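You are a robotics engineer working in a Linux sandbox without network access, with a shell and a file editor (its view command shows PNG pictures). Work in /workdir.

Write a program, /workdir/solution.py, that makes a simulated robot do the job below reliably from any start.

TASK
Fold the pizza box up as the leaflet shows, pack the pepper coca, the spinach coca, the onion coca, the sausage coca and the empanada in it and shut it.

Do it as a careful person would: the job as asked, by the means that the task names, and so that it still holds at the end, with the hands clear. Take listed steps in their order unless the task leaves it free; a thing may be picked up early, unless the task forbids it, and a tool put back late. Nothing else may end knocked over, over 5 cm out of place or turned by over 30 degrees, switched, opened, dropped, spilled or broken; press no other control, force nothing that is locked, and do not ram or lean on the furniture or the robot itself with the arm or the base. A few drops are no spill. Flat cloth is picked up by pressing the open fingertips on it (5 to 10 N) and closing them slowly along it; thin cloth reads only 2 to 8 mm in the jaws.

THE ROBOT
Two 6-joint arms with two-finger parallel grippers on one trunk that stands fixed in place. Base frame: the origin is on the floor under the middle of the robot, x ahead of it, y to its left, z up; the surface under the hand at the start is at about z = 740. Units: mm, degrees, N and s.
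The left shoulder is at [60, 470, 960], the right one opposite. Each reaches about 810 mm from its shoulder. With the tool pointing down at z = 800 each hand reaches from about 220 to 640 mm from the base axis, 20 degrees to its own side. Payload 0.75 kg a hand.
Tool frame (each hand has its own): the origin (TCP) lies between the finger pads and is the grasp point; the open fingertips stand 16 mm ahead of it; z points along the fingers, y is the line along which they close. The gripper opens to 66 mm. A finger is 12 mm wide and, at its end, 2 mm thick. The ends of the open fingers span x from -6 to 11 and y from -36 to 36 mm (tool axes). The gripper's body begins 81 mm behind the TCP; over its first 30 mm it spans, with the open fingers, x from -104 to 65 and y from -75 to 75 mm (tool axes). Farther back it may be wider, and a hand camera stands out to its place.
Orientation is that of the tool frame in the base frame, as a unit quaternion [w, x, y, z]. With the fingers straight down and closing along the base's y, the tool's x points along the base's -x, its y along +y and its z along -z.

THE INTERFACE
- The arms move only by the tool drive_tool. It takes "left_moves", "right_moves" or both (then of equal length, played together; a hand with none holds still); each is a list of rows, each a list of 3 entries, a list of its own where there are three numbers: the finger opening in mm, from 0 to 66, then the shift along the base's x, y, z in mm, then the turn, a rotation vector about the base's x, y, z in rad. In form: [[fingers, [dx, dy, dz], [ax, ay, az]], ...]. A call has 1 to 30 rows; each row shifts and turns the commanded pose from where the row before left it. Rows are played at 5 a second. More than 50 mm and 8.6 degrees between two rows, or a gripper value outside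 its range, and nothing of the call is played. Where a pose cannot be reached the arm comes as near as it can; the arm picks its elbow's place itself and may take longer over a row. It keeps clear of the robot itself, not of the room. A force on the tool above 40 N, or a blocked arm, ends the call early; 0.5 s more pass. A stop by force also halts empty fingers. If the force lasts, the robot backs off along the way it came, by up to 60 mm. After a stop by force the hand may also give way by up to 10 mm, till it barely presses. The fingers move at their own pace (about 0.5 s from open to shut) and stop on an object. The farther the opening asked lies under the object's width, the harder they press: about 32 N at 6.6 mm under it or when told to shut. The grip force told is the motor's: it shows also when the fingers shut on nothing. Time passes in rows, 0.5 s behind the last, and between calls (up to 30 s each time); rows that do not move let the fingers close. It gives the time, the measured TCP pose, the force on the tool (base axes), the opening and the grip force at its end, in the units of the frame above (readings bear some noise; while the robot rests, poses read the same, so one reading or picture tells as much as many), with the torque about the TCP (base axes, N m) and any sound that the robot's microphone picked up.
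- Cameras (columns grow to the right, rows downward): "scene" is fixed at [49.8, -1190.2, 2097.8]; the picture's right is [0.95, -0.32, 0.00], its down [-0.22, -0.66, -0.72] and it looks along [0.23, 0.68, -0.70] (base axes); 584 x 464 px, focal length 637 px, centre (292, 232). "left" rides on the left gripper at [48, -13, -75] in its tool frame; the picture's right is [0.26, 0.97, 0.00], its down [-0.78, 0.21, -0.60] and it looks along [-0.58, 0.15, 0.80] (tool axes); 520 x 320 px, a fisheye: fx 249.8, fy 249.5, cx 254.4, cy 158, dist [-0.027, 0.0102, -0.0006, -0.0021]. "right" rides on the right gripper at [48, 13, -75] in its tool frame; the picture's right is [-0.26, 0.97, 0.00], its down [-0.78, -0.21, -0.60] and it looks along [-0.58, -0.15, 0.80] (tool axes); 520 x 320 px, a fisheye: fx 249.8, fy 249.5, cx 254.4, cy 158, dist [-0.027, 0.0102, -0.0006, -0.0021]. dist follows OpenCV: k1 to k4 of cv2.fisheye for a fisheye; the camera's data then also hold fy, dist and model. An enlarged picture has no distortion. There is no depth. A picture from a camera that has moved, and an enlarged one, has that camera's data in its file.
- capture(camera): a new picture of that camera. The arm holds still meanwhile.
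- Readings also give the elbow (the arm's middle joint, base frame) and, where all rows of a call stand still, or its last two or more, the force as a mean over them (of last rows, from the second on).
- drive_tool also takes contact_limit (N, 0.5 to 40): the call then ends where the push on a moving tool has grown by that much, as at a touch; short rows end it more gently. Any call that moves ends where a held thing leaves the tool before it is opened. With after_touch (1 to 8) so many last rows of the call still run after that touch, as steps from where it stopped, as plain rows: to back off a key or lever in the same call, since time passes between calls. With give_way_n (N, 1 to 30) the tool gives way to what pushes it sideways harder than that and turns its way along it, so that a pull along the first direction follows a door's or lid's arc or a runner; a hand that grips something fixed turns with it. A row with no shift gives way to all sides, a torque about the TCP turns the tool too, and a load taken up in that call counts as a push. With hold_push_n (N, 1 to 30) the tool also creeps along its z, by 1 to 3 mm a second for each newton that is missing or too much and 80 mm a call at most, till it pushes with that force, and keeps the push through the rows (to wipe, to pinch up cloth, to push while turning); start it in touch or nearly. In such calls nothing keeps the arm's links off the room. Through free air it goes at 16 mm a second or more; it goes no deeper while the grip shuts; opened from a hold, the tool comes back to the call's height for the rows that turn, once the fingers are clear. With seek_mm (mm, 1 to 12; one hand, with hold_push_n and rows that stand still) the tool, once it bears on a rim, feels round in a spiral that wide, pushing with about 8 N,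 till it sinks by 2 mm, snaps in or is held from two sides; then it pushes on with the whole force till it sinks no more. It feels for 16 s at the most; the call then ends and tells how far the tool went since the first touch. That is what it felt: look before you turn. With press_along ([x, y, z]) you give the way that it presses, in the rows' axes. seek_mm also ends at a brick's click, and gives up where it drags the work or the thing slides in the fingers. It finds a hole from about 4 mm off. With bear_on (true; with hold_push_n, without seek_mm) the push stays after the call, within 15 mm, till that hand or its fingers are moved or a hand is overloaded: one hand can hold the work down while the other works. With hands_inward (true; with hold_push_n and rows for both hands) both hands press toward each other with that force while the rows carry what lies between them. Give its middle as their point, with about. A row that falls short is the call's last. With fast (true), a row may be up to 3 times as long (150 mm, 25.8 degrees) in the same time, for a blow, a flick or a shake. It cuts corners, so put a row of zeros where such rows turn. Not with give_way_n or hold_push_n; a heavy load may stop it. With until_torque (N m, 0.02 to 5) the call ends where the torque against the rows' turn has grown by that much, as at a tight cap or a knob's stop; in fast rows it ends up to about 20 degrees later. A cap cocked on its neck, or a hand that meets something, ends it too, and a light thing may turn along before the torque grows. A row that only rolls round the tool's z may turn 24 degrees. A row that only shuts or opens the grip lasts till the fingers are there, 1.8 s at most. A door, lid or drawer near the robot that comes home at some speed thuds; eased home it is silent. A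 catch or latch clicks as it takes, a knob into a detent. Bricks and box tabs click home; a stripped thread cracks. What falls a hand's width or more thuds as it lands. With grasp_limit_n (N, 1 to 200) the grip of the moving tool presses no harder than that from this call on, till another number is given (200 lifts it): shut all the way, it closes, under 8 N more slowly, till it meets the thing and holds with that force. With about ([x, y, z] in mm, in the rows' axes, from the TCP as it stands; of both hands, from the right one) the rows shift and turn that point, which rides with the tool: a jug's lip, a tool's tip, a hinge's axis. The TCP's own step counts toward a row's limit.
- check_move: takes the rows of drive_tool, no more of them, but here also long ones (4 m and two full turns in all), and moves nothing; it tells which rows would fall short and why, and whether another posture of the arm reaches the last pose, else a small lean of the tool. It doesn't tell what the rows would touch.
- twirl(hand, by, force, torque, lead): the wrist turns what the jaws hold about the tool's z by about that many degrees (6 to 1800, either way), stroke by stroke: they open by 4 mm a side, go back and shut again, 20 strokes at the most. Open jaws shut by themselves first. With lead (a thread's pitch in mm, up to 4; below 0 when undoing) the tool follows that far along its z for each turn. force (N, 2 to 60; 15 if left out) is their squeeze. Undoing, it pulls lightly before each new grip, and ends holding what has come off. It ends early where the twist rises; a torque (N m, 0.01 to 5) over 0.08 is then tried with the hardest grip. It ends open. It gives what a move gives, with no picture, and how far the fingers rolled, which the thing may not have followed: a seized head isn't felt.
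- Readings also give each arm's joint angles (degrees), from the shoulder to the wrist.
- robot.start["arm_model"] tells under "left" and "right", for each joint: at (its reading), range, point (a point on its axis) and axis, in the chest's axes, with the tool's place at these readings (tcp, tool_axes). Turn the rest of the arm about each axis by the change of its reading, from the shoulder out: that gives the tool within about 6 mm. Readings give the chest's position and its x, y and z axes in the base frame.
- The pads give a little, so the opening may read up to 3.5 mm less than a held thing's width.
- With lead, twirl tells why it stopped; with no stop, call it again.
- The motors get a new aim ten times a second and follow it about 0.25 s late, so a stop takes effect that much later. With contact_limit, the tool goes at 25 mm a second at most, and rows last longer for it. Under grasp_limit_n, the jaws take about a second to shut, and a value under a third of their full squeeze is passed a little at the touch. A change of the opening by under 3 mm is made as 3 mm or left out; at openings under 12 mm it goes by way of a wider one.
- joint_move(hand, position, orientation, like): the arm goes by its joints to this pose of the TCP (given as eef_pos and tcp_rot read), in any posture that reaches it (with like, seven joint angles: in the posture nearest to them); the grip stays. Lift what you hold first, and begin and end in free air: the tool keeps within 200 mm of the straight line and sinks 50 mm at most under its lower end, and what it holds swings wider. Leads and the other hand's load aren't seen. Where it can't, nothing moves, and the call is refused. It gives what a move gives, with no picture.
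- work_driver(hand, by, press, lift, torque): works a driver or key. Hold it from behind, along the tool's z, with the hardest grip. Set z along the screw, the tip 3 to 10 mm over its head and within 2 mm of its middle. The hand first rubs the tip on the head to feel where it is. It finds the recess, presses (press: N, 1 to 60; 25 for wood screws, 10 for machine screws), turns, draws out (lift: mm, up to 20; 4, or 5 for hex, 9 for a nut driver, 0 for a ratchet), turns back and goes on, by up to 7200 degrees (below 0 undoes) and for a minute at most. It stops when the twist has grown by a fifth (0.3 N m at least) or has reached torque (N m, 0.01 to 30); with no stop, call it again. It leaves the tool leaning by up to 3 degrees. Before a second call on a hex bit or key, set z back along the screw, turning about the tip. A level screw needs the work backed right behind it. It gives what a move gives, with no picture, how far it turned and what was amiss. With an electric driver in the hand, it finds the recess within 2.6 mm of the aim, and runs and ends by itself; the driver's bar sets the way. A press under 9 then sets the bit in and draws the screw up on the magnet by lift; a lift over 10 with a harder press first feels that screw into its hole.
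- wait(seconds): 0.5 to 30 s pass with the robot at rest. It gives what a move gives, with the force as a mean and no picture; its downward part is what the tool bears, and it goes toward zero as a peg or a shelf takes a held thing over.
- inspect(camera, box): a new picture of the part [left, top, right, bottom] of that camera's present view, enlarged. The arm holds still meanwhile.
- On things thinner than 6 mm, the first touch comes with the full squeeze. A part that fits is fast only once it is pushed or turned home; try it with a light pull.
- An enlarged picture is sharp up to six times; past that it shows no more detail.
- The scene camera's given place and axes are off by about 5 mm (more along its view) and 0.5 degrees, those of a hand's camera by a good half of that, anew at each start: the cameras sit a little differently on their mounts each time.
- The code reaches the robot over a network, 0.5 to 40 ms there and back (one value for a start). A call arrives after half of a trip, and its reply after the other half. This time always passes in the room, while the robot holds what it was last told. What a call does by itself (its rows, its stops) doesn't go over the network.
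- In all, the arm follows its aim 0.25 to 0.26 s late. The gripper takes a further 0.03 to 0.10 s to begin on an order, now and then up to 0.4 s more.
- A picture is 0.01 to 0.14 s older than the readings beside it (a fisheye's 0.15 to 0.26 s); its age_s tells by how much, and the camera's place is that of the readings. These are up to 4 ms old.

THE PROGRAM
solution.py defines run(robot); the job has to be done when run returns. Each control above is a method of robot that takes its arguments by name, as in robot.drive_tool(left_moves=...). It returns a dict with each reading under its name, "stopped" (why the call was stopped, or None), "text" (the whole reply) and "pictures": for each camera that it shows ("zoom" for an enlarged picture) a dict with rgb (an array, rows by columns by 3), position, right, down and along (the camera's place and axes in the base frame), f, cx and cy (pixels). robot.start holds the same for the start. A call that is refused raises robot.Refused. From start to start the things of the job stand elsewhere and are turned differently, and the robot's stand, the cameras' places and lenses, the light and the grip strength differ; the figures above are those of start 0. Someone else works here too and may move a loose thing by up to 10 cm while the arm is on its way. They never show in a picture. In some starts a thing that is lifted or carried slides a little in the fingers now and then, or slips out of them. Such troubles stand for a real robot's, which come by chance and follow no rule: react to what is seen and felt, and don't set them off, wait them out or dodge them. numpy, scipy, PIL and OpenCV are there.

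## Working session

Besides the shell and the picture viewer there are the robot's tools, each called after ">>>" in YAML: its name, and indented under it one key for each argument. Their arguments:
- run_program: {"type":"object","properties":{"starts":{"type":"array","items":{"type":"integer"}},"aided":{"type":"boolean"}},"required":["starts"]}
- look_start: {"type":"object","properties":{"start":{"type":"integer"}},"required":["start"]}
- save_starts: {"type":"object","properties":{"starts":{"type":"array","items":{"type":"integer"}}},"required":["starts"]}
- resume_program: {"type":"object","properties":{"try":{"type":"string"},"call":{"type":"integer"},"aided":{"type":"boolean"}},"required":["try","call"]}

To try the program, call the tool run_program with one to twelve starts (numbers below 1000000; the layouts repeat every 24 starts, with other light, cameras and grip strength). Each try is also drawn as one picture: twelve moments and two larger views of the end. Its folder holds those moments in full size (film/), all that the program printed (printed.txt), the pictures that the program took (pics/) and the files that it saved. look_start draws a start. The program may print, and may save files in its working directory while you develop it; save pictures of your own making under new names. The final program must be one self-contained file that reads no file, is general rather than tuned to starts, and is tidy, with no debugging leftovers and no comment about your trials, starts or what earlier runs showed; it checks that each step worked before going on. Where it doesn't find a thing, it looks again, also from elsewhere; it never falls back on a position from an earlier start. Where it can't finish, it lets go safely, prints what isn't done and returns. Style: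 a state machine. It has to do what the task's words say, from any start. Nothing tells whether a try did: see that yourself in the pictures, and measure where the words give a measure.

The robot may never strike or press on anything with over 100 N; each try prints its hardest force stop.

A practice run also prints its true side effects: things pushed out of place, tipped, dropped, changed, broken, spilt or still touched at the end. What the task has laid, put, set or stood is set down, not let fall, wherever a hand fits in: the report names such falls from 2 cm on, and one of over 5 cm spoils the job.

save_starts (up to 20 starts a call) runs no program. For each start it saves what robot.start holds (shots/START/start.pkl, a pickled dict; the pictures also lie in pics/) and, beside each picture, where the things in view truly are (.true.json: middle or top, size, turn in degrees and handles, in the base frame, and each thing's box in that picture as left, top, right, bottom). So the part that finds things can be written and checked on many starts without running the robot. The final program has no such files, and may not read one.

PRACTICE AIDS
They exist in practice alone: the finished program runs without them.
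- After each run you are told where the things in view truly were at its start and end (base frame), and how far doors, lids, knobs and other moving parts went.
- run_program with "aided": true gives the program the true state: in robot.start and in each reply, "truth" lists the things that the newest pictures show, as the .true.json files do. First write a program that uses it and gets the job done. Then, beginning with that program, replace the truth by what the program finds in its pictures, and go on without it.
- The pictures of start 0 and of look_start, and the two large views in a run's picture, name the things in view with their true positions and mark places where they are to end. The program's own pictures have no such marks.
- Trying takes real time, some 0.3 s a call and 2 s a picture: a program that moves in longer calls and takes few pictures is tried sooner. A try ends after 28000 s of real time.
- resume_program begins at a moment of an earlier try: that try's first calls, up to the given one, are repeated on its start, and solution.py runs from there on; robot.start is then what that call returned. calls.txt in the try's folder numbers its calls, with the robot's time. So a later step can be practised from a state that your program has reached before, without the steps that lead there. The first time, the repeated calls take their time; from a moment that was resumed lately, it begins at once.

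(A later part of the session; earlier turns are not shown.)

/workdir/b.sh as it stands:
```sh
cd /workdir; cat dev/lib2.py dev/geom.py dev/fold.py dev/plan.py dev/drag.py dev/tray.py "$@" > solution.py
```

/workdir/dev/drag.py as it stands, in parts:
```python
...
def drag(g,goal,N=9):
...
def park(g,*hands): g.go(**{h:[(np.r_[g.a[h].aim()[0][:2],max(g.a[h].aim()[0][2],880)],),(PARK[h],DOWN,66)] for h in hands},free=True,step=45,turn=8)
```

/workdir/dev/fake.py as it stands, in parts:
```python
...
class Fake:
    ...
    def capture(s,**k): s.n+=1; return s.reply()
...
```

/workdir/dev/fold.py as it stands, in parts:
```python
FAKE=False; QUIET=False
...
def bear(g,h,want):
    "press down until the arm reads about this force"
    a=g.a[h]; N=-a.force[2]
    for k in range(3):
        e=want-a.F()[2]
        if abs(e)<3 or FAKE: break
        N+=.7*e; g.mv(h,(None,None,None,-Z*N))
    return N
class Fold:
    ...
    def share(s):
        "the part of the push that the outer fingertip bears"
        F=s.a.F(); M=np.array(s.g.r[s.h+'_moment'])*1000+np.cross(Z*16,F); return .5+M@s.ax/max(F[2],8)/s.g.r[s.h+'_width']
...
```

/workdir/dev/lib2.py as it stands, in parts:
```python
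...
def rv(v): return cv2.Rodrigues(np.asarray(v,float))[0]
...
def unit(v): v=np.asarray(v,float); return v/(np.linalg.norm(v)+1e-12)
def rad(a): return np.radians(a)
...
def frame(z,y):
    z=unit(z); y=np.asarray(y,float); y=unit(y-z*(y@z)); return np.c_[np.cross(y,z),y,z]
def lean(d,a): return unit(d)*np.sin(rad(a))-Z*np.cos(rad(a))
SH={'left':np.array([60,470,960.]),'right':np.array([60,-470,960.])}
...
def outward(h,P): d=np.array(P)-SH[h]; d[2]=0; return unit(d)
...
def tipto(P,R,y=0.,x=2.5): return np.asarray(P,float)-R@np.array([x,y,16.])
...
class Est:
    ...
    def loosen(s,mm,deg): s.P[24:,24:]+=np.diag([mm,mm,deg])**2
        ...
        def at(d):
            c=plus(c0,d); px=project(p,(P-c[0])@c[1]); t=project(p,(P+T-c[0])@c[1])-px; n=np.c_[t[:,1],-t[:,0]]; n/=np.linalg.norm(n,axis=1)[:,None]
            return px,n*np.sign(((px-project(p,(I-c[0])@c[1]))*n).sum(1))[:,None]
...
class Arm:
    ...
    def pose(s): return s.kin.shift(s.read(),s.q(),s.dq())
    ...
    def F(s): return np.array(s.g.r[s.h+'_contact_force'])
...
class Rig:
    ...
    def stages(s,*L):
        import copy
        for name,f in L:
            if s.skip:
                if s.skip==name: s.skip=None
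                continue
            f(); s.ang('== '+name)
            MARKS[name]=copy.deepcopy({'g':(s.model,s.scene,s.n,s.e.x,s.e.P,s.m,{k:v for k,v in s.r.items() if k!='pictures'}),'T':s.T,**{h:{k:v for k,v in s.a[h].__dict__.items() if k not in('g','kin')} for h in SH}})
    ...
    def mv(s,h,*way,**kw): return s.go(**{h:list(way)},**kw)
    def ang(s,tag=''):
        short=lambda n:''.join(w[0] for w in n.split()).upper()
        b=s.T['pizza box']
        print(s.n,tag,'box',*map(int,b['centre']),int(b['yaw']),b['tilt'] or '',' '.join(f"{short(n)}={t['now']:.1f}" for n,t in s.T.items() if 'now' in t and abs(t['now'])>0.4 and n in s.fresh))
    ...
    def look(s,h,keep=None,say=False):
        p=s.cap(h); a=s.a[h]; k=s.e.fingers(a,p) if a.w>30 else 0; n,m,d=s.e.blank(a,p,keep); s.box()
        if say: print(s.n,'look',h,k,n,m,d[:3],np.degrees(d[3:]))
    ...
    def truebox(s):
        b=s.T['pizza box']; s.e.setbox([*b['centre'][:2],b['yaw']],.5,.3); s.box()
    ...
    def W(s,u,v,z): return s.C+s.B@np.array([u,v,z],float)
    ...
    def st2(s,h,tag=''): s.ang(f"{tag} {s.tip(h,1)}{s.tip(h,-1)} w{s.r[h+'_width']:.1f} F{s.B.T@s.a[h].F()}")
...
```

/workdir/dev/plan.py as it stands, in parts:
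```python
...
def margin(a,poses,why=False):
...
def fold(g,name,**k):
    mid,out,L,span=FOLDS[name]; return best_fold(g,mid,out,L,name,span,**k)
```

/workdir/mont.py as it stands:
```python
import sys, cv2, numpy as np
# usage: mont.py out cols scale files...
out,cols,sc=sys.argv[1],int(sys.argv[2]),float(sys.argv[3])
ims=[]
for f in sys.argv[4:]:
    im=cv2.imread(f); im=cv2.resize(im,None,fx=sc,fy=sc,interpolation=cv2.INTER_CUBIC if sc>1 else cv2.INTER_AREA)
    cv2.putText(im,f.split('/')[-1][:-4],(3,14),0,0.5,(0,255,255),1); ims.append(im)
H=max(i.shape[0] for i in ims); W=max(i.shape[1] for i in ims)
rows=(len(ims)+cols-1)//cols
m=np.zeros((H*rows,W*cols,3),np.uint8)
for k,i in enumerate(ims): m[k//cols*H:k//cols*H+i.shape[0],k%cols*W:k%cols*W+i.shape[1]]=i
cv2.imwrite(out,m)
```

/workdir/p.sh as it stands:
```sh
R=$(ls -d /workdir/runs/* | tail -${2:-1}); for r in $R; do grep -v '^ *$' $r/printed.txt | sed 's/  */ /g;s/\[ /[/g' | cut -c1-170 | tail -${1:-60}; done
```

>>> resume_program:
  try: "034_start21"
  call: 25
  aided: true

```text
start 21: the program ran to its end; ended at 142 s after 54 calls; force stops 0; side effects: none; picture: runs/040_start21/film.png
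truly, at the start (base frame, mm): pizza box middle [376.0, 18.0, 741.0], turned 171.0 degrees; pepper coca middle [400.0, 286.0, 760.0], turned -65.0 degrees; pizza box inside top [376.0, 17.0, 743.0], turned 171.0 degrees; spinach coca middle [473.0, 328.0, 760.0], turned -66.0 degrees; onion coca middle [547.0, 371.0, 760.0], turned -56.0 degrees; sausage coca middle [445.0, -457.0, 760.0], turned 99.0 degrees; empanada middle [361.0, -470.0, 760.0], turned 102.0 degrees; pizza box back wall middle [359.0, -98.0, 741.0], turned to -0.0 degrees (shut 90.0, open 0.0); pizza box lid middle [342.0, -208.0, 741.0], turned to 0.0 degrees (shut 90.0, open 0.0); pizza box right back ear middle [233.0, -78.0, 741.0], turned to 0.0 degrees (shut 90.0, open 0.0); pizza box right lid wing middle [226.0, -194.0, 741.0], turned to 0.0 degrees (shut 90.0, open 0.0); pizza box right front ear middle [268.0, 153.0, 741.0], turned to -0.0 degrees (shut 90.0, open 0.0); pizza box left back ear middle [485.0, -116.0, 741.0], turned to 0.0 degrees (shut 90.0, open 0.0); pizza box left lid wing middle [458.0, -229.0, 741.0], turned to 0.0 degrees (shut 90.0, open 0.0); pizza box front wall middle [394.0, 134.0, 741.0], turned to -0.0 degrees (shut 90.0, open 0.0); pizza box wall top middle [398.0, 163.0, 741.0], turned to -0.0 degrees (shut 90.0, open 0.0)
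truly, at the end (base frame, mm): pizza box middle [390.0, 21.0, 741.0], turned 172.0 degrees; pepper coca middle [399.0, 290.0, 760.0], turned -66.0 degrees; pizza box inside top [390.0, 19.0, 743.0], turned 172.0 degrees; spinach coca middle [473.0, 331.0, 760.0], turned -67.0 degrees; onion coca middle [548.0, 372.0, 760.0], turned -57.0 degrees; sausage coca middle [445.0, -457.0, 760.0], turned 99.0 degrees; empanada middle [361.0, -470.0, 760.0], turned 102.0 degrees; pizza box lid flap middle [341.0, -312.0, 745.0], turned to 9.8 degrees (shut 90.0, open 0.0); serving board middle [403.0, -463.0, 745.0], turned 99.0 degrees; serving board middle [473.0, 331.0, 745.0], turned -61.0 degrees; pizza box lid middle [357.0, -206.0, 742.0], turned to -0.0 degrees (shut 90.0, open 0.0); pizza box right lid wing middle [240.0, -193.0, 742.0], turned to 0.6 degrees (shut 90.0, open 0.0); pizza box inner wall middle [416.0, 193.0, 742.0], turned to 0.0 degrees (shut 90.0, open 0.0); pizza box right front ear middle [282.0, 155.0, 742.0], turned to 0.4 degrees (shut 90.0, open 0.0); pizza box left lid wing middle [472.0, -227.0, 742.0], turned to 0.4 degrees (shut 90.0, open 0.0); pizza box wall top middle [411.0, 165.0, 742.0], turned to 0.0 degrees (shut 90.0, open 0.0)
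truly, parts that move: pizza box back wall turns from 90 (shut) to 0 (open) degrees: -0 at the start, -0.1 to 0.2 on the way, 0 at the end; pizza box lid turns from 90 (shut) to 0 (open) degrees: 0 at the start, -0.1 to 0.1 on the way, -0 at the end; pizza box right back ear turns from 90 (shut) to 0 (open) degrees: 0 at the start, 0 to 0.3 on the way, 0.3 at the end; pizza box right lid wing turns from 90 (shut) to 0 (open) degrees: 0 at the start, 0 to 0.6 on the way, 0.6 at the end; pizza box right front ear turns from 90 (shut) to 0 (open) degrees: -0 at the start, -0 to 0.4 on the way, 0.4 at the end; pizza box left back ear turns from 90 (shut) to 0 (open) degrees: 0 at the start, 0 to 0.2 on the way, 0.2 at the end; pizza box left lid wing turns from 90 (shut) to 0 (open) degrees: 0 at the start, 0 to 12.5 on the way, 0.4 at the end; pizza box front wall turns from 90 (shut) to 0 (open) degrees: -0 at the start, -0 to 0.4 on the way, 0.2 at the end
] 393 19
t8 I[-15.    1.2] O[39.6  7.4] w55.2 g9 a10.5 sh-0.3 F[10.3 16.5] 391 20
t20 I[-14.8   1.5] O[19.7 11.8] w36.3 g0 a0.1 sh-0.2 F[ 5.2 17.3] 391 20
                                                                                                                                                                                                                                                                                                                                                                                                                                                                                                                                                                                                                                                                                                                            
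79 == t box 390 21 741 172  RLW=0.6 LF=9.8
```

```bash
cd /workdir; sh p.sh
```

```text
left lid wing right 6 1.0
t-2 I[-23.8 1.5] O[38.8 -1. ] w63.0 g10 a0.3 sh-0.2 F[9.5 13. ] 388 15
t-6 I[-21.9 3.4] O[37.7 -1.7] w60.0 g0 a-0.0 sh1.2 F[-3. 22.] 386 15
t0 I[-19.4 1.5] O[36.7 1.2] w56.4 g11 a3.7 sh-0.5 F[10.4 12.6] 386 15
t8 I[-24.6 1.9] O[30.6 8.3] w55.9 g10 a12.5 sh-0.5 F[9. 12.8] 385 16
t20 I[-24.4 2.1] O[12. 13.8] w38.6 g0 a0.2 sh-0.1 F[2.3 17.7] 385 16
lid flap right 6 1.3
t-2 I[-18.8 2.2] O[43.5 -0.5] w62.8 g9 a0.3 sh0.3 F[7.6 25.5] 386 17
t-6 I[-17.2 5.3] O[43.4 -0.2] w61.2 g2 a0.2 sh1.2 F[5.3 18.3] 386 18
t0 I[-12.2 2.3] O[42.4 2.5] w55.0 g10 a4.0 sh-0.1 F[12.6 26.6] 386 18
t8 I[-13.4 2. ] O[40.2 9.2] w54.5 g9 a13.8 sh-0.1 F[14.1 27.2] 389 19
t20 I[-13.5 2.3] O[36.2 19.5] w53.1 g10 a28.9 sh0.0 F[16.2 32.4] 389 19
right side left 6 1.5
t-2 I[-10.3 3.3] O[51.6 0.9] w62.3 g11 a-0.0 sh0.3 F[7.8 20.2] 387 23
t-6 I[-8.3 6.7] O[51.6 1. ] w60.5 g3 a-0.0 sh1.3 F[4.6 14. ] 388 23
t0 I[-5. 3.3] O[47.4 2.8] w52.9 g8 a1.7 sh-0.3 F[9.8 20.8] 390 21
t8 I[-9.1 3.7] O[26.2 7.6] w35.9 g0 a0.6 sh-0.1 F[3.6 14.9] 395 20
left side right 12 1.3
t-2 I[-12.5 1. ] O[47.6 -0.9] w60.5 g9 a0.0 sh0.3 F[6.3 15. ] 396 18
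t-6 I[-11.7 1.8] O[46.3 -2. ] w58.2 g2 a0.1 sh0.9 F[5.2 21.3] 394 18
t0 I[-12.2 0.8] O[43. 0.9] w55.4 g10 a3.4 sh-0.4 F[11. 15.3] 393 19
t8 I[-15. 1.2] O[39.6 7.4] w55.2 g9 a10.5 sh-0.3 F[10.3 16.5] 391 20
t20 I[-14.8 1.5] O[19.7 11.8] w36.3 g0 a0.1 sh-0.2 F[5.2 17.3] 391 20
79 == t box 390 21 741 172 RLW=0.6 LF=9.8
```

```bash
cd /workdir; cat > dev/e20.py <<'E'
def trial(s,grip=20,first=False,want=27,P=3):
    g,h=s.g,s.h; s.frame(); d=62.5-s.L; t0=-2.6
    if first: g.mv(h,s.at(s.H-s.o*d+Z*70,t0,66),free=True,step=45,turn=8); g.e.loosen(4,2); g.look(h)
    g.truebox(); s.frame(); I=s.H-s.o*d+Z*3; hov=12
    g.mv(h,s.at(I+Z*hov,t0,66),free=True); g.mv(h,s.at(I+Z*hov,t0,66),s.at(I+Z*6,t0,66),free=True,step=12)
    g.mv(h,s.at(I,t0,66),(None,None,None,-Z*10),step=3); N=bear(g,h,want); out=[f'N{N:.0f}']
    def say(t):
        p,R=s.a.pose(); w=g.r[h+'_width']; A,O=[np.c_[s.o,s.ax,Z].T@(p+R@[s.xc,k*s.so*w/2,16]-s.H) for k in(-1,1)]; a=g.T[s.name]['now'] if not FAKE else 9
        out.append(f"t{t:.0f} w{w:.1f} g{g.r[h+'_grip_force']:.0f} a{a:.1f} h{O[2]-A[2]+3-s.L*np.sin(rad(a)):.1f} F{s.a.F()@s.o:.0f},{s.a.F()[2]:.0f}"); return a
    w=s.L+d; F=-Z*N-s.o*P; g.mv(h,s.at(I,t0,w,9,F),(None,),(None,),late=True,grasp_limit_n=grip); say(t0)
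    for t in (4,8,11,14,18):
        g.mv(h,s.at(I,t,w-t/10,15),turn=3)
        if say(t)<2: break
    g.mv(h,(None,None,None,-Z*5),s.at(I,t,66),(None,),(None,None,None,[0,0,0]),s.at(I+Z*30,5,66),late=True)
    print(' | '.join(out[:4])); print('   ',' | '.join(out[4:]),'res',g.T[s.name]['now'],*map(int,g.T['pizza box']['centre'][:2]))
def main(g,robot):
    def t():
        g.strict=False
        for name in ('left lid wing','lid flap','right side','left side'):
            g.truebox(); k,m=fold(g,name); print(name,k.h,k.lean0,round(m,1))
            if m>0: trial(k,first=True); trial(k,grip=16); park(g,k.h)
        print(' '*700)
    g.stages(('place',0),('t',t))
RESUME=('034_start21','place')
E
sh b.sh dev/e20.py
```

```text
(no output)
```

>>> resume_program:
  try: "034_start21"
  call: 25
  aided: true

```text
start 21: the program ran to its end; ended at 211 s after 101 calls; force stops 0; side effects: none; picture: runs/041_start21/film.png
truly, at the start (base frame, mm): pizza box middle [376.0, 18.0, 741.0], turned 171.0 degrees; pepper coca middle [400.0, 286.0, 760.0], turned -65.0 degrees; pizza box inside top [376.0, 17.0, 743.0], turned 171.0 degrees; spinach coca middle [473.0, 328.0, 760.0], turned -66.0 degrees; onion coca middle [547.0, 371.0, 760.0], turned -56.0 degrees; sausage coca middle [445.0, -457.0, 760.0], turned 99.0 degrees; empanada middle [361.0, -470.0, 760.0], turned 102.0 degrees; pizza box back wall middle [359.0, -98.0, 741.0], turned to -0.0 degrees (shut 90.0, open 0.0); pizza box lid middle [342.0, -208.0, 741.0], turned to 0.0 degrees (shut 90.0, open 0.0); pizza box right back ear middle [233.0, -78.0, 741.0], turned to 0.0 degrees (shut 90.0, open 0.0); pizza box right lid wing middle [226.0, -194.0, 741.0], turned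 to 0.0 degrees (shut 90.0, open 0.0); pizza box right front ear middle [268.0, 153.0, 741.0], turned to -0.0 degrees (shut 90.0, open 0.0); pizza box left back ear middle [485.0, -116.0, 741.0], turned to 0.0 degrees (shut 90.0, open 0.0); pizza box left lid wing middle [458.0, -229.0, 741.0], turned to 0.0 degrees (shut 90.0, open 0.0); pizza box front wall middle [394.0, 134.0, 741.0], turned to -0.0 degrees (shut 90.0, open 0.0); pizza box wall top middle [398.0, 163.0, 741.0], turned to -0.0 degrees (shut 90.0, open 0.0)
truly, at the end (base frame, mm): pizza box middle [383.0, 19.0, 741.0], turned 169.0 degrees; pepper coca middle [398.0, 293.0, 760.0], turned -67.0 degrees; pizza box inside top [383.0, 18.0, 743.0], turned 169.0 degrees; spinach coca middle [473.0, 333.0, 760.0], turned -68.0 degrees; onion coca middle [548.0, 373.0, 760.0], turned -58.0 degrees; sausage coca middle [445.0, -457.0, 760.0], turned 99.0 degrees; empanada middle [361.0, -470.0, 760.0], turned 102.0 degrees; pizza box lid flap middle [320.0, -311.0, 747.0], turned to 14.3 degrees (shut 90.0, open 0.0); serving board middle [403.0, -463.0, 745.0], turned 99.0 degrees; serving board middle [473.0, 333.0, 745.0], turned -62.0 degrees; pizza box lid middle [340.0, -206.0, 742.0], turned to -0.0 degrees (shut 90.0, open 0.0); pizza box right lid wing middle [225.0, -187.0, 742.0], turned to 0.7 degrees (shut 90.0, open 0.0); pizza box left lid wing middle [455.0, -231.0, 742.0], turned to 0.4 degrees (shut 90.0, open 0.0); pizza box right front ear middle [281.0, 159.0, 744.0], turned to 0.2 degrees (shut 90.0, open 0.0); pizza box inner wall middle [416.0, 191.0, 742.0], turned to 0.0 degrees (shut 90.0, open 0.0); pizza box wall top middle [411.0, 163.0, 742.0], turned to 0.1 degrees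 (shut 90.0, open 0.0)
truly, parts that move: pizza box back wall turns from 90 (shut) to 0 (open) degrees: -0 at the start, -0.2 to 0.2 on the way, 0 at the end; pizza box lid turns from 90 (shut) to 0 (open) degrees: 0 at the start, -0.1 to 0.2 on the way, -0 at the end; pizza box right back ear turns from 90 (shut) to 0 (open) degrees: 0 at the start, 0 to 0.2 on the way, 0.2 at the end; pizza box right lid wing turns from 90 (shut) to 0 (open) degrees: 0 at the start, 0 to 0.7 on the way, 0.7 at the end; pizza box right front ear turns from 90 (shut) to 0 (open) degrees: -0 at the start, -0 to 0.3 on the way, 0.2 at the end; pizza box left back ear turns from 90 (shut) to 0 (open) degrees: 0 at the start, 0 to 0.4 on the way, 0.4 at the end; pizza box left lid wing turns from 90 (shut) to 0 (open) degrees: 0 at the start, 0 to 13.2 on the way, 0.4 at the end; pizza box front wall turns from 90 (shut) to 0 (open) degrees: -0 at the start, -0 to 0.8 on the way, 0.3 at the end
,17 | t8 w58.2 g12 a9.3 h0.9 F11,18
    t11 w58.0 g12 a12.4 h0.8 F11,18 | t14 w58.0 g11 a15.5 h0.7 F11,19 | t18 w43.7 g0 a0.3 h13.5 F8,20 res 0.3 383 19
                                                                                                                                                                                                                                                                                                                                                                                                                                                                                                                                                                                                                                                                                                                            
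126 == t box 383 19 741 169  RLW=0.7 LF=14.3
```

```bash
cd /workdir; sh p.sh
```

```text
left lid wing right 6 1.0
N26 | t-3 w60.5 g15 a0.2 h0.3 F10,18 | t4 w52.4 g11 a7.9 h0.4 F11,17 | t8 w52.2 g10 a11.7 h0.5 F9,19
 t11 w46.0 g0 a0.1 h10.3 F7,19 res 0.2 385 16
N22 | t-3 w61.0 g13 a0.2 h0.0 F9,16 | t4 w60.5 g13 a8.4 h-0.1 F10,14 | t8 w60.3 g12 a13.2 h0.3 F11,15
 t11 w45.5 g0 a0.2 h9.8 F2,18 res 0.2 383 16
lid flap right 6 1.2
N26 | t-3 w61.6 g18 a0.4 h0.5 F7,26 | t4 w61.4 g21 a9.2 h0.3 F9,26 | t8 w55.7 g19 a13.6 h0.4 F13,28
 t11 w55.4 g18 a16.9 h0.3 F13,29 | t14 w55.2 g17 a20.6 h0.4 F13,31 | t18 w54.7 g16 a25.5 h0.2 F14,31 res 7.6 386 23
N19 | t-3 w62.3 g13 a7.8 h-5.2 F8,28 | t4 w61.6 g13 a16.9 h-5.2 F9,23 | t8 w61.2 g12 a22.6 h-5.3 F9,21
 t11 w60.7 g11 a26.4 h-5.0 F10,24 | t14 w60.0 g12 a31.2 h-5.1 F10,24 | t18 w59.1 g12 a36.7 h-5.0 F10,24 res 14.3 386 27
right side left 6 1.7
N17 | t-3 w58.7 g11 a0.1 h0.3 F10,24 | t4 w57.5 g20 a6.3 h0.3 F10,22 | t8 w57.5 g19 a10.8 h0.1 F11,21
 t11 w57.3 g19 a13.8 h0.1 F11,21 | t14 w44.4 g0 a0.4 h11.8 F8,19 res 0.4 394 20
N13 | t-3 w58.9 g10 a0.3 h0.3 F10,25 | t4 w58.7 g13 a6.7 h0.3 F10,21 | t8 w58.4 g12 a11.3 h0.1 F11,20
 t11 w58.2 g12 a14.3 h-0.1 F11,20 | t14 w58.0 g13 a18.0 h-0.1 F12,21 | t18 w57.5 g12 a21.9 h-0.3 F11,22 res 5.0 396 16
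left side right 12 1.7
N19 | t-3 w58.0 g8 a0.0 h1.1 F6,13 | t4 w50.6 g9 a5.4 h1.0 F10,12 | t8 w50.4 g8 a8.8 h0.9 F9,13
 t11 w50.4 g8 a11.0 h0.9 F10,14 | t14 w45.3 g0 a0.1 h12.0 F7,15 res 0.1 388 19
N23 | t-3 w58.7 g10 a0.0 h1.2 F6,18 | t4 w58.4 g13 a5.5 h1.0 F10,17 | t8 w58.2 g12 a9.3 h0.9 F11,18
 t11 w58.0 g12 a12.4 h0.8 F11,18 | t14 w58.0 g11 a15.5 h0.7 F11,19 | t18 w43.7 g0 a0.3 h13.5 F8,20 res 0.3 383 19
126 == t box 383 19 741 169 RLW=0.7 LF=14.3
```

```bash
cd /workdir
cat > dev/ear.py <<'E'
def turned(pose,P,ax,a): R=rv(unit(ax)*rad(a)); return P+R@(pose[0]-P),R@pose[1]
def ear_grip(g,h,su,sv,ln,flip):
    o=g.U*su; P=g.W(su*126.5,sv*108,0); d=g.V*np.sign(g.V@outward(h,P)); R=frame(lean(d,ln),o*flip)
    x=2.5-5*np.sign(R[2,0])*min(1,ln/3); T=(tipto(P,R,0,x),R)
    return lambda a,z=0:turned((T[0]+Z*z,R),g.W(su*101.5,0,1.5),np.cross(o,Z),a)
def ear_lift(g,su,top=42):
    name=('right' if su>0 else 'left')+' side'; best=[]
    for h in SH:
        for sv in(-1,1):
            for ln in(0,6,12):
                for flip in(1,-1):
                    f=ear_grip(g,h,su,sv,ln,flip); m,w=margin(g.a[h],[f(a) for a in(0,14,28,top)],True); best.append((min(m,1.2)-ln/20,len(best),h,sv,ln,flip,m,w))
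    _,_,h,sv,ln,flip,m,w=max(best); print(name,h,sv,ln,flip,round(m,1),w); a=g.a[h]
    f=ear_grip(g,h,su,sv,ln,flip); g.mv(h,(*f(0,70),58),free=True,step=45,turn=8); g.e.loosen(4,2); g.look(h); g.truebox(); f=ear_grip(g,h,su,sv,ln,flip)
    g.mv(h,f(0,18),free=True); g.mv(h,f(0,18),f(0,8),free=True,step=10)
    g.mv(h,f(0,0),(None,None,None,-Z*7),step=3); g.st2(h,'down')
    g.mv(h,(None,None,36),(None,),(None,),grasp_limit_n=200); g.st2(h,'shut')
    for t in (10,20,30,top): g.mv(h,(*f(t),None,-Z*3),turn=5); g.st2(h,f't{t}')
    g.mv(h,(*f(18),None,[0,0,0]),(None,None,56),(None,),late=True); p,R=f(18); g.mv(h,(p-R[:,2]*40,),free=True); g.ang('off')
    return h
E
cat > dev/e21.py <<'E'
def main(g,robot):
    def t():
        for su in(1,-1): g.truebox(); park(g,ear_lift(g,su))
    g.stages(('place',lambda:(g.truebox(),drag(g,(388,15,176)),park(g,*SH),g.truebox())),('lift',t))
RESUME=('034_start21','place')
E
sed -i 's#dev/tray.py#dev/tray.py dev/ear.py#' b.sh; sh b.sh dev/e21.py; python3 dev/fake.py 21 2>&1 | tail
```

```text
right side left -1 0 -1 2.5 platform
left side right 1 6 -1 1.5 shoulder
```

>>> resume_program:
  try: "034_start21"
  call: 25
  aided: true

```text
start 21: the program ran to its end; ended at 82 s after 26 calls; force stops 0; side effects: none; picture: runs/042_start21/film.png
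truly, at the start (base frame, mm): pizza box middle [376.0, 18.0, 741.0], turned 171.0 degrees; pepper coca middle [400.0, 286.0, 760.0], turned -65.0 degrees; pizza box inside top [376.0, 17.0, 743.0], turned 171.0 degrees; spinach coca middle [473.0, 328.0, 760.0], turned -66.0 degrees; onion coca middle [547.0, 371.0, 760.0], turned -56.0 degrees; sausage coca middle [445.0, -457.0, 760.0], turned 99.0 degrees; empanada middle [361.0, -470.0, 760.0], turned 102.0 degrees; pizza box back wall middle [359.0, -98.0, 741.0], turned to -0.0 degrees (shut 90.0, open 0.0); pizza box lid middle [342.0, -208.0, 741.0], turned to 0.0 degrees (shut 90.0, open 0.0); pizza box right back ear middle [233.0, -78.0, 741.0], turned to 0.0 degrees (shut 90.0, open 0.0); pizza box right lid wing middle [226.0, -194.0, 741.0], turned to 0.0 degrees (shut 90.0, open 0.0); pizza box right front ear middle [268.0, 153.0, 741.0], turned to -0.0 degrees (shut 90.0, open 0.0); pizza box left back ear middle [485.0, -116.0, 741.0], turned to 0.0 degrees (shut 90.0, open 0.0); pizza box left lid wing middle [458.0, -229.0, 741.0], turned to 0.0 degrees (shut 90.0, open 0.0); pizza box front wall middle [394.0, 134.0, 741.0], turned to -0.0 degrees (shut 90.0, open 0.0); pizza box wall top middle [398.0, 163.0, 741.0], turned to -0.0 degrees (shut 90.0, open 0.0)
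truly, at the end (base frame, mm): pizza box middle [395.0, 12.0, 741.0], turned 176.0 degrees; pepper coca middle [400.0, 286.0, 760.0], turned -65.0 degrees; pizza box inside top [395.0, 10.0, 743.0], turned 176.0 degrees; spinach coca middle [473.0, 328.0, 760.0], turned -66.0 degrees; onion coca middle [547.0, 371.0, 760.0], turned -56.0 degrees; sausage coca middle [445.0, -457.0, 760.0], turned 99.0 degrees; empanada middle [361.0, -470.0, 760.0], turned 102.0 degrees; pizza box lid flap middle [369.0, -324.0, 742.0], turned to 0.2 degrees (shut 90.0, open 0.0); serving board middle [403.0, -463.0, 745.0], turned 99.0 degrees; serving board middle [473.0, 328.0, 745.0], turned -60.0 degrees; pizza box right lid wing middle [260.0, -211.0, 742.0], turned to 0.1 degrees (shut 90.0, open 0.0); pizza box lid middle [377.0, -217.0, 742.0], turned to -0.0 degrees (shut 90.0, open 0.0); pizza box inner wall middle [408.0, 186.0, 742.0], turned to 0.0 degrees (shut 90.0, open 0.0); pizza box right front ear middle [277.0, 139.0, 742.0], turned to -0.0 degrees (shut 90.0, open 0.0); pizza box wall top middle [406.0, 157.0, 742.0], turned to 0.4 degrees (shut 90.0, open 0.0); pizza box left lid wing middle [493.0, -229.0, 742.0], turned to 0.2 degrees (shut 90.0, open 0.0)
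truly, parts that move: pizza box back wall turns from 90 (shut) to 0 (open) degrees: -0 at the start, -0.1 to 0.3 on the way, 0 at the end; pizza box lid turns from 90 (shut) to 0 (open) degrees: 0 at the start, -0.3 to 0 on the way, -0 at the end; pizza box right back ear turns from 90 (shut) to 0 (open) degrees: 0 at the start, 0 to 0.1 on the way, 0.1 at the end; pizza box right lid wing turns from 90 (shut) to 0 (open) degrees: 0 at the start, 0 to 0.1 on the way, 0.1 at the end; pizza box right front ear turns from 90 (shut) to 0 (open) degrees: -0 at the start, -0 to 0.1 on the way, -0 at the end; pizza box left back ear turns from 90 (shut) to 0 (open) degrees: 0 at the start, 0 to 0 on the way, -0 at the end; pizza box left lid wing turns from 90 (shut) to 0 (open) degrees: 0 at the start, 0 to 0.2 on the way, 0.2 at the end; pizza box front wall turns from 90 (shut) to 0 (open) degrees: -0 at the start, -0 to 0.2 on the way, 0.1 at the end
176  
34 t30 [ 106.3 -105.4    6. ][ 137.2 -105.8   23.3] w35.4 F[ 2.1 -1.5  8. ] box 390 14 742 176  
35 t42 [ 106.1 -105.3    6.8][ 132.6 -105.7   30. ] w35.2 F[ 2.7 -1.2  9.5] box 390 14 742 176  
37 off box 394 12 742 176  
left side right 1 6 -1 1.6 shoulder
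43 down [-96.4 103.    2. ][-153.9  102.9    1.7] w57.5 F[4.4 2.9 7.5] box 394 12 741 176  
44 shut [-106.8  102.5    2. ][-142.9  102.4    1.7] w36.1 F[7.4 6.4 9.3] box 395 12 742 176  
45 t10 [-107.6  102.     2.2][-142.7  102.     8.2] w35.6 F[-6.8 -6.6 -0.6] box 395 12 741 176  
46 t20 [-107.3  102.3    2.9][-140.5  102.4   14.5] w35.2 F[-6.5 -6.7 -2.3] box 395 12 741 176  
47 t30 [-106.7  103.1    3.2][-137.6  103.4   20.4] w35.4 F[-5.2 -7.  -2.5] box 395 12 741 176  
48 t42 [-106.3  104.8    3.7][-132.8  104.9   26.9] w35.2 F[-3.9 -6.5 -2.6] box 395 12 741 176  
50 off box 395 12 741 176  
51 == lift box 395 12 741 176
```

```bash
cd /workdir; sh p.sh
```

```text
right side left -1 0 -1 2.7 platform
30 down [97. -107.6 3.9][154. -107.3 3.7] w57.0 F[2.8 -4. 25. ] box 390 15 742 176 
31 shut [100.3 -106.8 4. ][149.5 -106.9 3.8] w49.2 F[2. -3.1 21.4] box 389 15 742 176 
32 t10 [106.6 -105.7 4.8][141.7 -106. 10.6] w35.6 F[2.7 -2.7 10.4] box 390 14 742 176 
33 t20 [106.3 -105.5 5.4][139.6 -105.8 17.2] w35.4 F[3.6 -2.7 9.8] box 390 14 742 176 
34 t30 [106.3 -105.4 6. ][137.2 -105.8 23.3] w35.4 F[2.1 -1.5 8. ] box 390 14 742 176 
35 t42 [106.1 -105.3 6.8][132.6 -105.7 30. ] w35.2 F[2.7 -1.2 9.5] box 390 14 742 176 
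37 off box 394 12 742 176 
left side right 1 6 -1 1.6 shoulder
43 down [-96.4 103. 2. ][-153.9 102.9 1.7] w57.5 F[4.4 2.9 7.5] box 394 12 741 176 
44 shut [-106.8 102.5 2. ][-142.9 102.4 1.7] w36.1 F[7.4 6.4 9.3] box 395 12 742 176 
45 t10 [-107.6 102. 2.2][-142.7 102. 8.2] w35.6 F[-6.8 -6.6 -0.6] box 395 12 741 176 
46 t20 [-107.3 102.3 2.9][-140.5 102.4 14.5] w35.2 F[-6.5 -6.7 -2.3] box 395 12 741 176 
47 t30 [-106.7 103.1 3.2][-137.6 103.4 20.4] w35.4 F[-5.2 -7. -2.5] box 395 12 741 176 
48 t42 [-106.3 104.8 3.7][-132.8 104.9 26.9] w35.2 F[-3.9 -6.5 -2.6] box 395 12 741 176 
50 off box 395 12 741 176 
51 == lift box 395 12 741 176 
```

```bash
cd /workdir; sed -i 's/su\*126.5/su*129.2/; s/(\*f(0,70),58)/(*f(0,70),54)/' dev/ear.py; sh b.sh dev/e21.py
```

```text
(no output)
```

>>> resume_program:
  try: "034_start21"
  call: 25
  aided: true

```text
start 21: the program ran to its end; ended at 49 s after 7 calls; force stops 0; side effects: coca box right front ear is still touched; picture: runs/043_start21/film.png
truly, at the start (base frame, mm): pizza box middle [376.0, 18.0, 741.0], turned 171.0 degrees; pepper coca middle [400.0, 286.0, 760.0], turned -65.0 degrees; pizza box inside top [376.0, 17.0, 743.0], turned 171.0 degrees; spinach coca middle [473.0, 328.0, 760.0], turned -66.0 degrees; onion coca middle [547.0, 371.0, 760.0], turned -56.0 degrees; sausage coca middle [445.0, -457.0, 760.0], turned 99.0 degrees; empanada middle [361.0, -470.0, 760.0], turned 102.0 degrees; pizza box back wall middle [359.0, -98.0, 741.0], turned to -0.0 degrees (shut 90.0, open 0.0); pizza box lid middle [342.0, -208.0, 741.0], turned to 0.0 degrees (shut 90.0, open 0.0); pizza box right back ear middle [233.0, -78.0, 741.0], turned to 0.0 degrees (shut 90.0,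 open 0.0); pizza box right lid wing middle [226.0, -194.0, 741.0], turned to 0.0 degrees (shut 90.0, open 0.0); pizza box right front ear middle [268.0, 153.0, 741.0], turned to -0.0 degrees (shut 90.0, open 0.0); pizza box left back ear middle [485.0, -116.0, 741.0], turned to 0.0 degrees (shut 90.0, open 0.0); pizza box left lid wing middle [458.0, -229.0, 741.0], turned to 0.0 degrees (shut 90.0, open 0.0); pizza box front wall middle [394.0, 134.0, 741.0], turned to -0.0 degrees (shut 90.0, open 0.0); pizza box wall top middle [398.0, 163.0, 741.0], turned to -0.0 degrees (shut 90.0, open 0.0)
truly, at the end (base frame, mm): pizza box middle [390.0, 14.0, 742.0], turned 177.0 degrees; pepper coca middle [400.0, 286.0, 760.0], turned -65.0 degrees; pizza box inside top [390.0, 12.0, 743.0], turned 177.0 degrees; spinach coca middle [473.0, 328.0, 760.0], turned -66.0 degrees; onion coca middle [547.0, 371.0, 760.0], turned -56.0 degrees; sausage coca middle [445.0, -457.0, 760.0], turned 99.0 degrees; empanada middle [361.0, -470.0, 760.0], turned 102.0 degrees; pizza box right front ear middle [271.0, 138.0, 742.0], turned to -0.0 degrees (shut 90.0, open 0.0); pizza box right side middle [263.0, 21.0, 742.0], turned to 0.1 degrees (shut 90.0, open 0.0); pizza box front wall middle [397.0, 131.0, 742.0], turned to 0.2 degrees (shut 90.0, open 0.0); pizza box wall top middle [399.0, 160.0, 742.0], turned to 0.3 degrees (shut 90.0, open 0.0); pizza box inner wall middle [401.0, 188.0, 742.0], turned to -0.0 degrees (shut 90.0, open 0.0); pizza box right back ear middle [257.0, -95.0, 742.0], turned to 0.0 degrees (shut 90.0, open 0.0); pizza box lid flap middle [370.0, -323.0, 742.0], turned to 0.2 degrees (shut 90.0, open 0.0); pizza box left front ear middle [524.0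, 123.0, 742.0], turned to 0.1 degrees (shut 90.0, open 0.0); pizza box back wall middle [383.0, -103.0, 742.0], turned to -0.0 degrees (shut 90.0, open 0.0)
truly, parts that move: pizza box back wall turns from 90 (shut) to 0 (open) degrees: -0 at the start, -0 to -0 on the way, -0 at the end; pizza box lid turns from 90 (shut) to 0 (open) degrees: 0 at the start, 0 to 0 on the way, 0 at the end; pizza box right back ear turns from 90 (shut) to 0 (open) degrees: 0 at the start, 0 to 0 on the way, 0 at the end; pizza box right lid wing turns from 90 (shut) to 0 (open) degrees: 0 at the start, 0 to 0.1 on the way, 0.1 at the end; pizza box right front ear turns from 90 (shut) to 0 (open) degrees: -0 at the start, -0.1 to -0 on the way, -0 at the end; pizza box left back ear turns from 90 (shut) to 0 (open) degrees: 0 at the start, 0 to 0 on the way, 0 at the end; pizza box left lid wing turns from 90 (shut) to 0 (open) degrees: 0 at the start, 0 to 0.2 on the way, 0.2 at the end; pizza box front wall turns from 90 (shut) to 0 (open) degrees: -0 at the start, -0 to 0.2 on the way, 0.2 at the end
right side left -1 0 -1 2.2 platform
30 down [ 101.  -107.7    3.9][ 153.9 -106.9    3.6] w52.9 F[ 3.5 -5.7 21.3] box 391 14 742 176  
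31 shut [ 103.9 -107.2    3.9][ 148.1 -106.7    3.6] w44.2 F[ 2.  -5.1 19.1] box 391 14 742 176  
!! 32 left stopped in row 2 (left hand): the held thing left the tool; the comman []
```

```bash
cd /workdir; sh p.sh
```

```text
right side left -1 0 -1 2.2 platform
30 down [101. -107.7 3.9][153.9 -106.9 3.6] w52.9 F[3.5 -5.7 21.3] box 391 14 742 176 
31 shut [103.9 -107.2 3.9][148.1 -106.7 3.6] w44.2 F[2. -5.1 19.1] box 391 14 742 176 
!! 32 left stopped in row 2 (left hand): the held thing left the tool; the comman []
```

```bash
cd /workdir; cat runs/043*/calls.txt | tail -8 | cut -c1-150; ls runs/043*/pics; cat > solution.py <<'E'
def run(robot):
    robot.capture(camera='left'); robot.inspect(camera='left',box=[130,90,380,290])
E
```

```text
25 39.3 s capture
26 43.0 s drive_tool
27 43.0 s capture
28 44.0 s drive_tool
29 45.0 s drive_tool
30 46.5 s drive_tool
31 47.9 s drive_tool
32 49.3 s drive_tool
033_left.json
033_left.png
035_left.json
035_left.png
```

>>> resume_program:
  try: "043_start21"
  call: 30

```text
start 21: the program ran to its end; ended at 47 s after 2 calls; force stops 0; side effects: coca box front is still touched; picture: runs/044_start21/film.png
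truly, at the start (base frame, mm): pizza box middle [376.0, 18.0, 741.0], turned 171.0 degrees; pepper coca middle [400.0, 286.0, 760.0], turned -65.0 degrees; pizza box inside top [376.0, 17.0, 743.0], turned 171.0 degrees; spinach coca middle [473.0, 328.0, 760.0], turned -66.0 degrees; onion coca middle [547.0, 371.0, 760.0], turned -56.0 degrees; sausage coca middle [445.0, -457.0, 760.0], turned 99.0 degrees; empanada middle [361.0, -470.0, 760.0], turned 102.0 degrees; pizza box back wall middle [359.0, -98.0, 741.0], turned to -0.0 degrees (shut 90.0, open 0.0); pizza box lid middle [342.0, -208.0, 741.0], turned to 0.0 degrees (shut 90.0, open 0.0); pizza box right back ear middle [233.0, -78.0, 741.0], turned to 0.0 degrees (shut 90.0, open 0.0); pizza box right lid wing middle [226.0, -194.0, 741.0], turned to 0.0 degrees (shut 90.0, open 0.0); pizza box right front ear middle [268.0, 153.0, 741.0], turned to -0.0 degrees (shut 90.0, open 0.0); pizza box left back ear middle [485.0, -116.0, 741.0], turned to 0.0 degrees (shut 90.0, open 0.0); pizza box left lid wing middle [458.0, -229.0, 741.0], turned to 0.0 degrees (shut 90.0, open 0.0); pizza box front wall middle [394.0, 134.0, 741.0], turned to -0.0 degrees (shut 90.0, open 0.0); pizza box wall top middle [398.0, 163.0, 741.0], turned to -0.0 degrees (shut 90.0, open 0.0)
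truly, at the end (base frame, mm): pizza box middle [391.0, 14.0, 742.0], turned 176.0 degrees; pepper coca middle [400.0, 286.0, 760.0], turned -65.0 degrees; pizza box inside top [391.0, 12.0, 743.0], turned 176.0 degrees; spinach coca middle [473.0, 328.0, 760.0], turned -66.0 degrees; onion coca middle [547.0, 371.0, 760.0], turned -56.0 degrees; sausage coca middle [445.0, -457.0, 760.0], turned 99.0 degrees; empanada middle [361.0, -470.0, 760.0], turned 102.0 degrees; pizza box right front ear middle [272.0, 139.0, 742.0], turned to 0.0 degrees (shut 90.0, open 0.0); pizza box right side middle [265.0, 22.0, 742.0], turned to 0.1 degrees (shut 90.0, open 0.0); pizza box front wall middle [399.0, 131.0, 741.0], turned to -0.0 degrees (shut 90.0, open 0.0); pizza box wall top middle [401.0, 160.0, 741.0], turned to 0.3 degrees (shut 90.0, open 0.0); pizza box inner wall middle [402.0, 188.0, 742.0], turned to -0.0 degrees (shut 90.0, open 0.0); pizza box right back ear middle [257.0, -95.0, 742.0], turned to 0.0 degrees (shut 90.0, open 0.0); pizza box lid flap middle [370.0, -322.0, 742.0], turned to 0.2 degrees (shut 90.0, open 0.0); pizza box left front ear middle [526.0, 123.0, 742.0], turned to 0.0 degrees (shut 90.0, open 0.0); pizza box back wall middle [384.0, -103.0, 742.0], turned to -0.0 degrees (shut 90.0, open 0.0)
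truly, parts that move: pizza box back wall turns from 90 (shut) to 0 (open) degrees: -0 at the start, -0 to -0 on the way, -0 at the end; pizza box lid turns from 90 (shut) to 0 (open) degrees: 0 at the start, 0 to 0 on the way, 0 at the end; pizza box right back ear turns from 90 (shut) to 0 (open) degrees: 0 at the start, 0 to 0 on the way, 0 at the end; pizza box right lid wing turns from 90 (shut) to 0 (open) degrees: 0 at the start, 0 to 0.1 on the way, 0.1 at the end; pizza box right front ear turns from 90 (shut) to 0 (open) degrees: -0 at the start, -0 to -0 on the way, 0 at the end; pizza box left back ear turns from 90 (shut) to 0 (open) degrees: 0 at the start, 0 to 0 on the way, 0 at the end; pizza box left lid wing turns from 90 (shut) to 0 (open) degrees: 0 at the start, 0 to 0.2 on the way, 0.2 at the end; pizza box front wall turns from 90 (shut) to 0 (open) degrees: -0 at the start, -0 to -0 on the way, -0 at the end
```

```bash
cd /workdir; ls runs/044*/pics; python3 mont.py view/a.png 2 1 $(ls runs/044*/pics/*.png | tail -2)
```

```text
041_left.json
041_left.png
042_zoom.json
042_zoom.png
```

View /workdir/view/a.png

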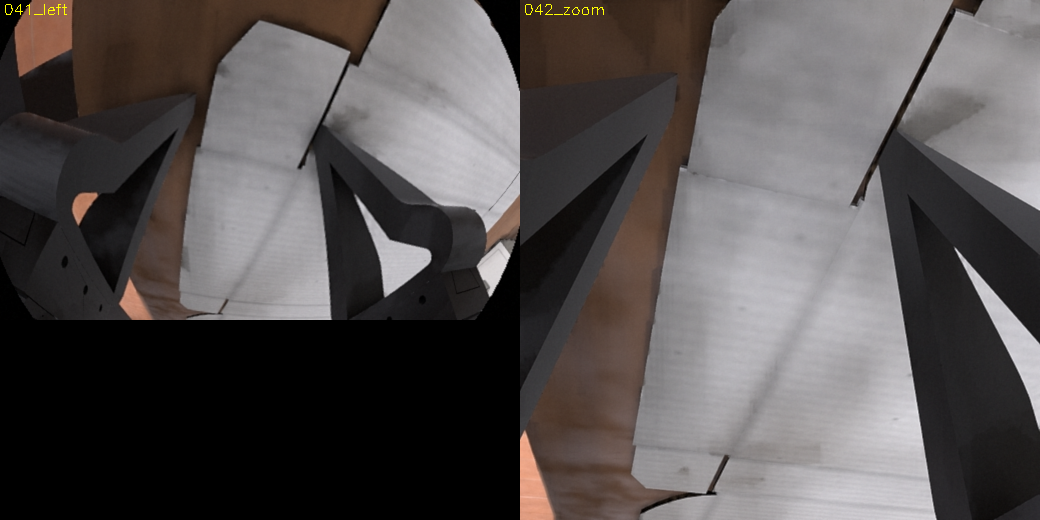

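```bash
cd /workdir
cat > dev/e22.py <<'E'
def trial(s,first=True,want=22,P=1):
    g,h=s.g,s.h; s.frame(); d=1; t0=-3.2; W=56
    if first: g.mv(h,s.at(s.H-s.o*d+Z*70,t0,W),free=True,step=45,turn=8); g.e.loosen(4,2); g.look(h)
    g.truebox(); s.frame(); I=s.H-s.o*d+Z*3; hov=12
    g.mv(h,s.at(I+Z*hov,t0,W),free=True); g.mv(h,s.at(I+Z*hov,t0,W),s.at(I+Z*6,t0,W),free=True,step=12)
    g.mv(h,s.at(I,t0,W),(None,None,None,-Z*10),step=3); N=bear(g,h,want)
    def say(t):
        p,R=s.a.pose(); w=g.r[h+'_width']; A,O=[np.c_[s.o,s.ax,Z].T@(p+R@[s.xc,k*s.so*w/2,16]-s.H) for k in(-1,1)]; a=g.T[s.name]['now'] if not FAKE else 9
        print(f"t{t:.0f} I{A[::2]} O{O[::2]} w{w:.1f} g{g.r[h+'_grip_force']:.0f} a{a:.1f} sh{s.share():.1f} F{np.c_[s.o,Z].T@s.a.F()}",*map(int,g.T['pizza box']['centre'][:2])); return a
    say(t0); F=-Z*N-s.o*P; I=s.H+s.o*3+Z*2.5; w=45; g.mv(h,s.at(I,t0,w,9,F),(None,),(None,),(None,),late=True,grasp_limit_n=200); say(t0)
    for t in (4,10,16,22,30,38):
        g.mv(h,s.at(I,t,w,9),turn=3)
        if say(t)<2: break
    g.mv(h,(None,None,None,-Z*5),s.at(I,t,56),(None,),(None,None,None,[0,0,0]),s.at(I+Z*30,15,56),late=True); g.ang('off')
def main(g,robot):
    def t():
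        g.strict=False
        for name,h,su,sv,ln in (('right side','left',1,-1,0),('left side','right',-1,1,6)):
            g.truebox(); k=Fold(g,h,(su*101.5,sv*108),X*su,49.4,name,ln); k.skew=0; trial(k); park(g,k.h)
        print(' '*700)
    g.stages(('place',0),('t',t))
RESUME=('034_start21','place')
E
sh b.sh dev/e22.py
```

```text
(no output)
```

>>> resume_program:
  try: "034_start21"
  call: 25
  aided: true

```text
start 21: the program ran to its end; ended at 84 s after 24 calls; force stops 0; side effects: none; picture: runs/045_start21/film.png
truly, at the start (base frame, mm): pizza box middle [376.0, 18.0, 741.0], turned 171.0 degrees; pepper coca middle [400.0, 286.0, 760.0], turned -65.0 degrees; pizza box inside top [376.0, 17.0, 743.0], turned 171.0 degrees; spinach coca middle [473.0, 328.0, 760.0], turned -66.0 degrees; onion coca middle [547.0, 371.0, 760.0], turned -56.0 degrees; sausage coca middle [445.0, -457.0, 760.0], turned 99.0 degrees; empanada middle [361.0, -470.0, 760.0], turned 102.0 degrees; pizza box back wall middle [359.0, -98.0, 741.0], turned to -0.0 degrees (shut 90.0, open 0.0); pizza box lid middle [342.0, -208.0, 741.0], turned to 0.0 degrees (shut 90.0, open 0.0); pizza box right back ear middle [233.0, -78.0, 741.0], turned to 0.0 degrees (shut 90.0, open 0.0); pizza box right lid wing middle [226.0, -194.0, 741.0], turned to 0.0 degrees (shut 90.0, open 0.0); pizza box right front ear middle [268.0, 153.0, 741.0], turned to -0.0 degrees (shut 90.0, open 0.0); pizza box left back ear middle [485.0, -116.0, 741.0], turned to 0.0 degrees (shut 90.0, open 0.0); pizza box left lid wing middle [458.0, -229.0, 741.0], turned to 0.0 degrees (shut 90.0, open 0.0); pizza box front wall middle [394.0, 134.0, 741.0], turned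 to -0.0 degrees (shut 90.0, open 0.0); pizza box wall top middle [398.0, 163.0, 741.0], turned to -0.0 degrees (shut 90.0, open 0.0)
truly, at the end (base frame, mm): pizza box middle [388.0, 13.0, 741.0], turned 176.0 degrees; pepper coca middle [400.0, 286.0, 760.0], turned -65.0 degrees; pizza box inside top [388.0, 11.0, 743.0], turned 176.0 degrees; spinach coca middle [473.0, 328.0, 760.0], turned -66.0 degrees; onion coca middle [547.0, 371.0, 760.0], turned -56.0 degrees; sausage coca middle [445.0, -457.0, 760.0], turned 99.0 degrees; empanada middle [361.0, -470.0, 760.0], turned 102.0 degrees; pizza box lid flap middle [362.0, -323.0, 742.0], turned to 0.2 degrees (shut 90.0, open 0.0); serving board middle [403.0, -463.0, 745.0], turned 99.0 degrees; pizza box right lid wing middle [253.0, -210.0, 742.0], turned to 0.2 degrees (shut 90.0, open 0.0); serving board middle [473.0, 328.0, 745.0], turned -60.0 degrees; pizza box lid middle [370.0, -216.0, 741.0], turned to -0.0 degrees (shut 90.0, open 0.0); pizza box inner wall middle [401.0, 187.0, 742.0], turned to -0.0 degrees (shut 90.0, open 0.0); pizza box right front ear middle [270.0, 139.0, 742.0], turned to 0.0 degrees (shut 90.0, open 0.0); pizza box wall top middle [399.0, 158.0, 742.0], turned to -0.0 degrees (shut 90.0, open 0.0); pizza box left lid wing middle [487.0, -228.0, 742.0], turned to 0.2 degrees (shut 90.0, open 0.0)
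truly, parts that move: pizza box back wall turns from 90 (shut) to 0 (open) degrees: -0 at the start, -0 to 0.1 on the way, -0 at the end; pizza box lid turns from 90 (shut) to 0 (open) degrees: 0 at the start, -0.1 to 0 on the way, -0 at the end; pizza box right back ear turns from 90 (shut) to 0 (open) degrees: 0 at the start, 0 to 0.1 on the way, 0.1 at the end; pizza box right lid wing turns from 90 (shut) to 0 (open) degrees: 0 at the start, 0 to 0.2 on the way, 0.2 at the end; pizza box right front ear turns from 90 (shut) to 0 (open) degrees: -0 at the start, -0.8 to -0 on the way, 0 at the end; pizza box left back ear turns from 90 (shut) to 0 (open) degrees: 0 at the start, -0.7 to 0.1 on the way, 0.1 at the end; pizza box left lid wing turns from 90 (shut) to 0 (open) degrees: 0 at the start, 0 to 0.2 on the way, 0.2 at the end; pizza box front wall turns from 90 (shut) to 0 (open) degrees: -0 at the start, -0 to 0.3 on the way, 0.2 at the end

t10 I[0.9 1.6] O[43.2  8.1] w42.8 g14 a10.8 sh-0.6 F[ 8.5 14.5] 389 13
t16 I[1.8 1.3] O[35.8  9.5] w35.0 g0 a0.1 sh-0.2 F[ 5.8 16. ] 390 13
48 off box 388 13 741 176  
                                                                                                                                                                                                                                                                                                                                                                                                                                                                                                                                                                                                                                                                                                                            
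49 == t box 388 13 741 176
```

```bash
cd /workdir; sh p.sh
```

```text
t-3 I[-0.9 4.4] O[55.6 1.5] w56.6 g1 a0.1 sh0.9 F[4.2 23.7] 389 15
t-3 I[7.7 3.9] O[49.9 1.7] w42.3 g13 a0.0 sh0.1 F[6.2 20.4] 388 15
t4 I[7.7 4.6] O[49.9 7.5] w42.3 g13 a6.7 sh-0.5 F[10.2 20.4] 389 15
t10 I[7.4 5.3] O[49. 12.2] w42.1 g13 a11.3 sh-0.4 F[10. 21.7] 389 15
t16 I[8.6 4.6] O[41.9 13.4] w34.5 g0 a0.1 sh-0.2 F[5.5 17.7] 388 15
35 off box 392 13 742 176 
t-3 I[-1.5 0.6] O[53.6 -1.5] w55.2 g0 a0.1 sh0.2 F[-5.7 21. ] 392 13
t-3 I[1.9 0.7] O[44.7 -1.2] w42.8 g14 a0.8 sh-0.3 F[8. 15.1] 390 13
t4 I[1.3 1.4] O[44.1 4. ] w42.8 g13 a6.7 sh-0.4 F[7.1 14.8] 390 13
t10 I[0.9 1.6] O[43.2 8.1] w42.8 g14 a10.8 sh-0.6 F[8.5 14.5] 389 13
t16 I[1.8 1.3] O[35.8 9.5] w35.0 g0 a0.1 sh-0.2 F[5.8 16. ] 390 13
48 off box 388 13 741 176 
49 == t box 388 13 741 176 
```

```bash
cd /workdir
sed -i 's/s.at(I,t0,w,9,F)/s.at(I,t0,w,20,F)/; s/s.at(I,t,w,9),turn=3/s.at(I,t,w,20),turn=3/; s/for t in (4,10,16,22,30,38)/for t in (4,9,13,17,22,30,38)/' dev/e22.py; sh b.sh dev/e22.py
```

```text
(no output)
```

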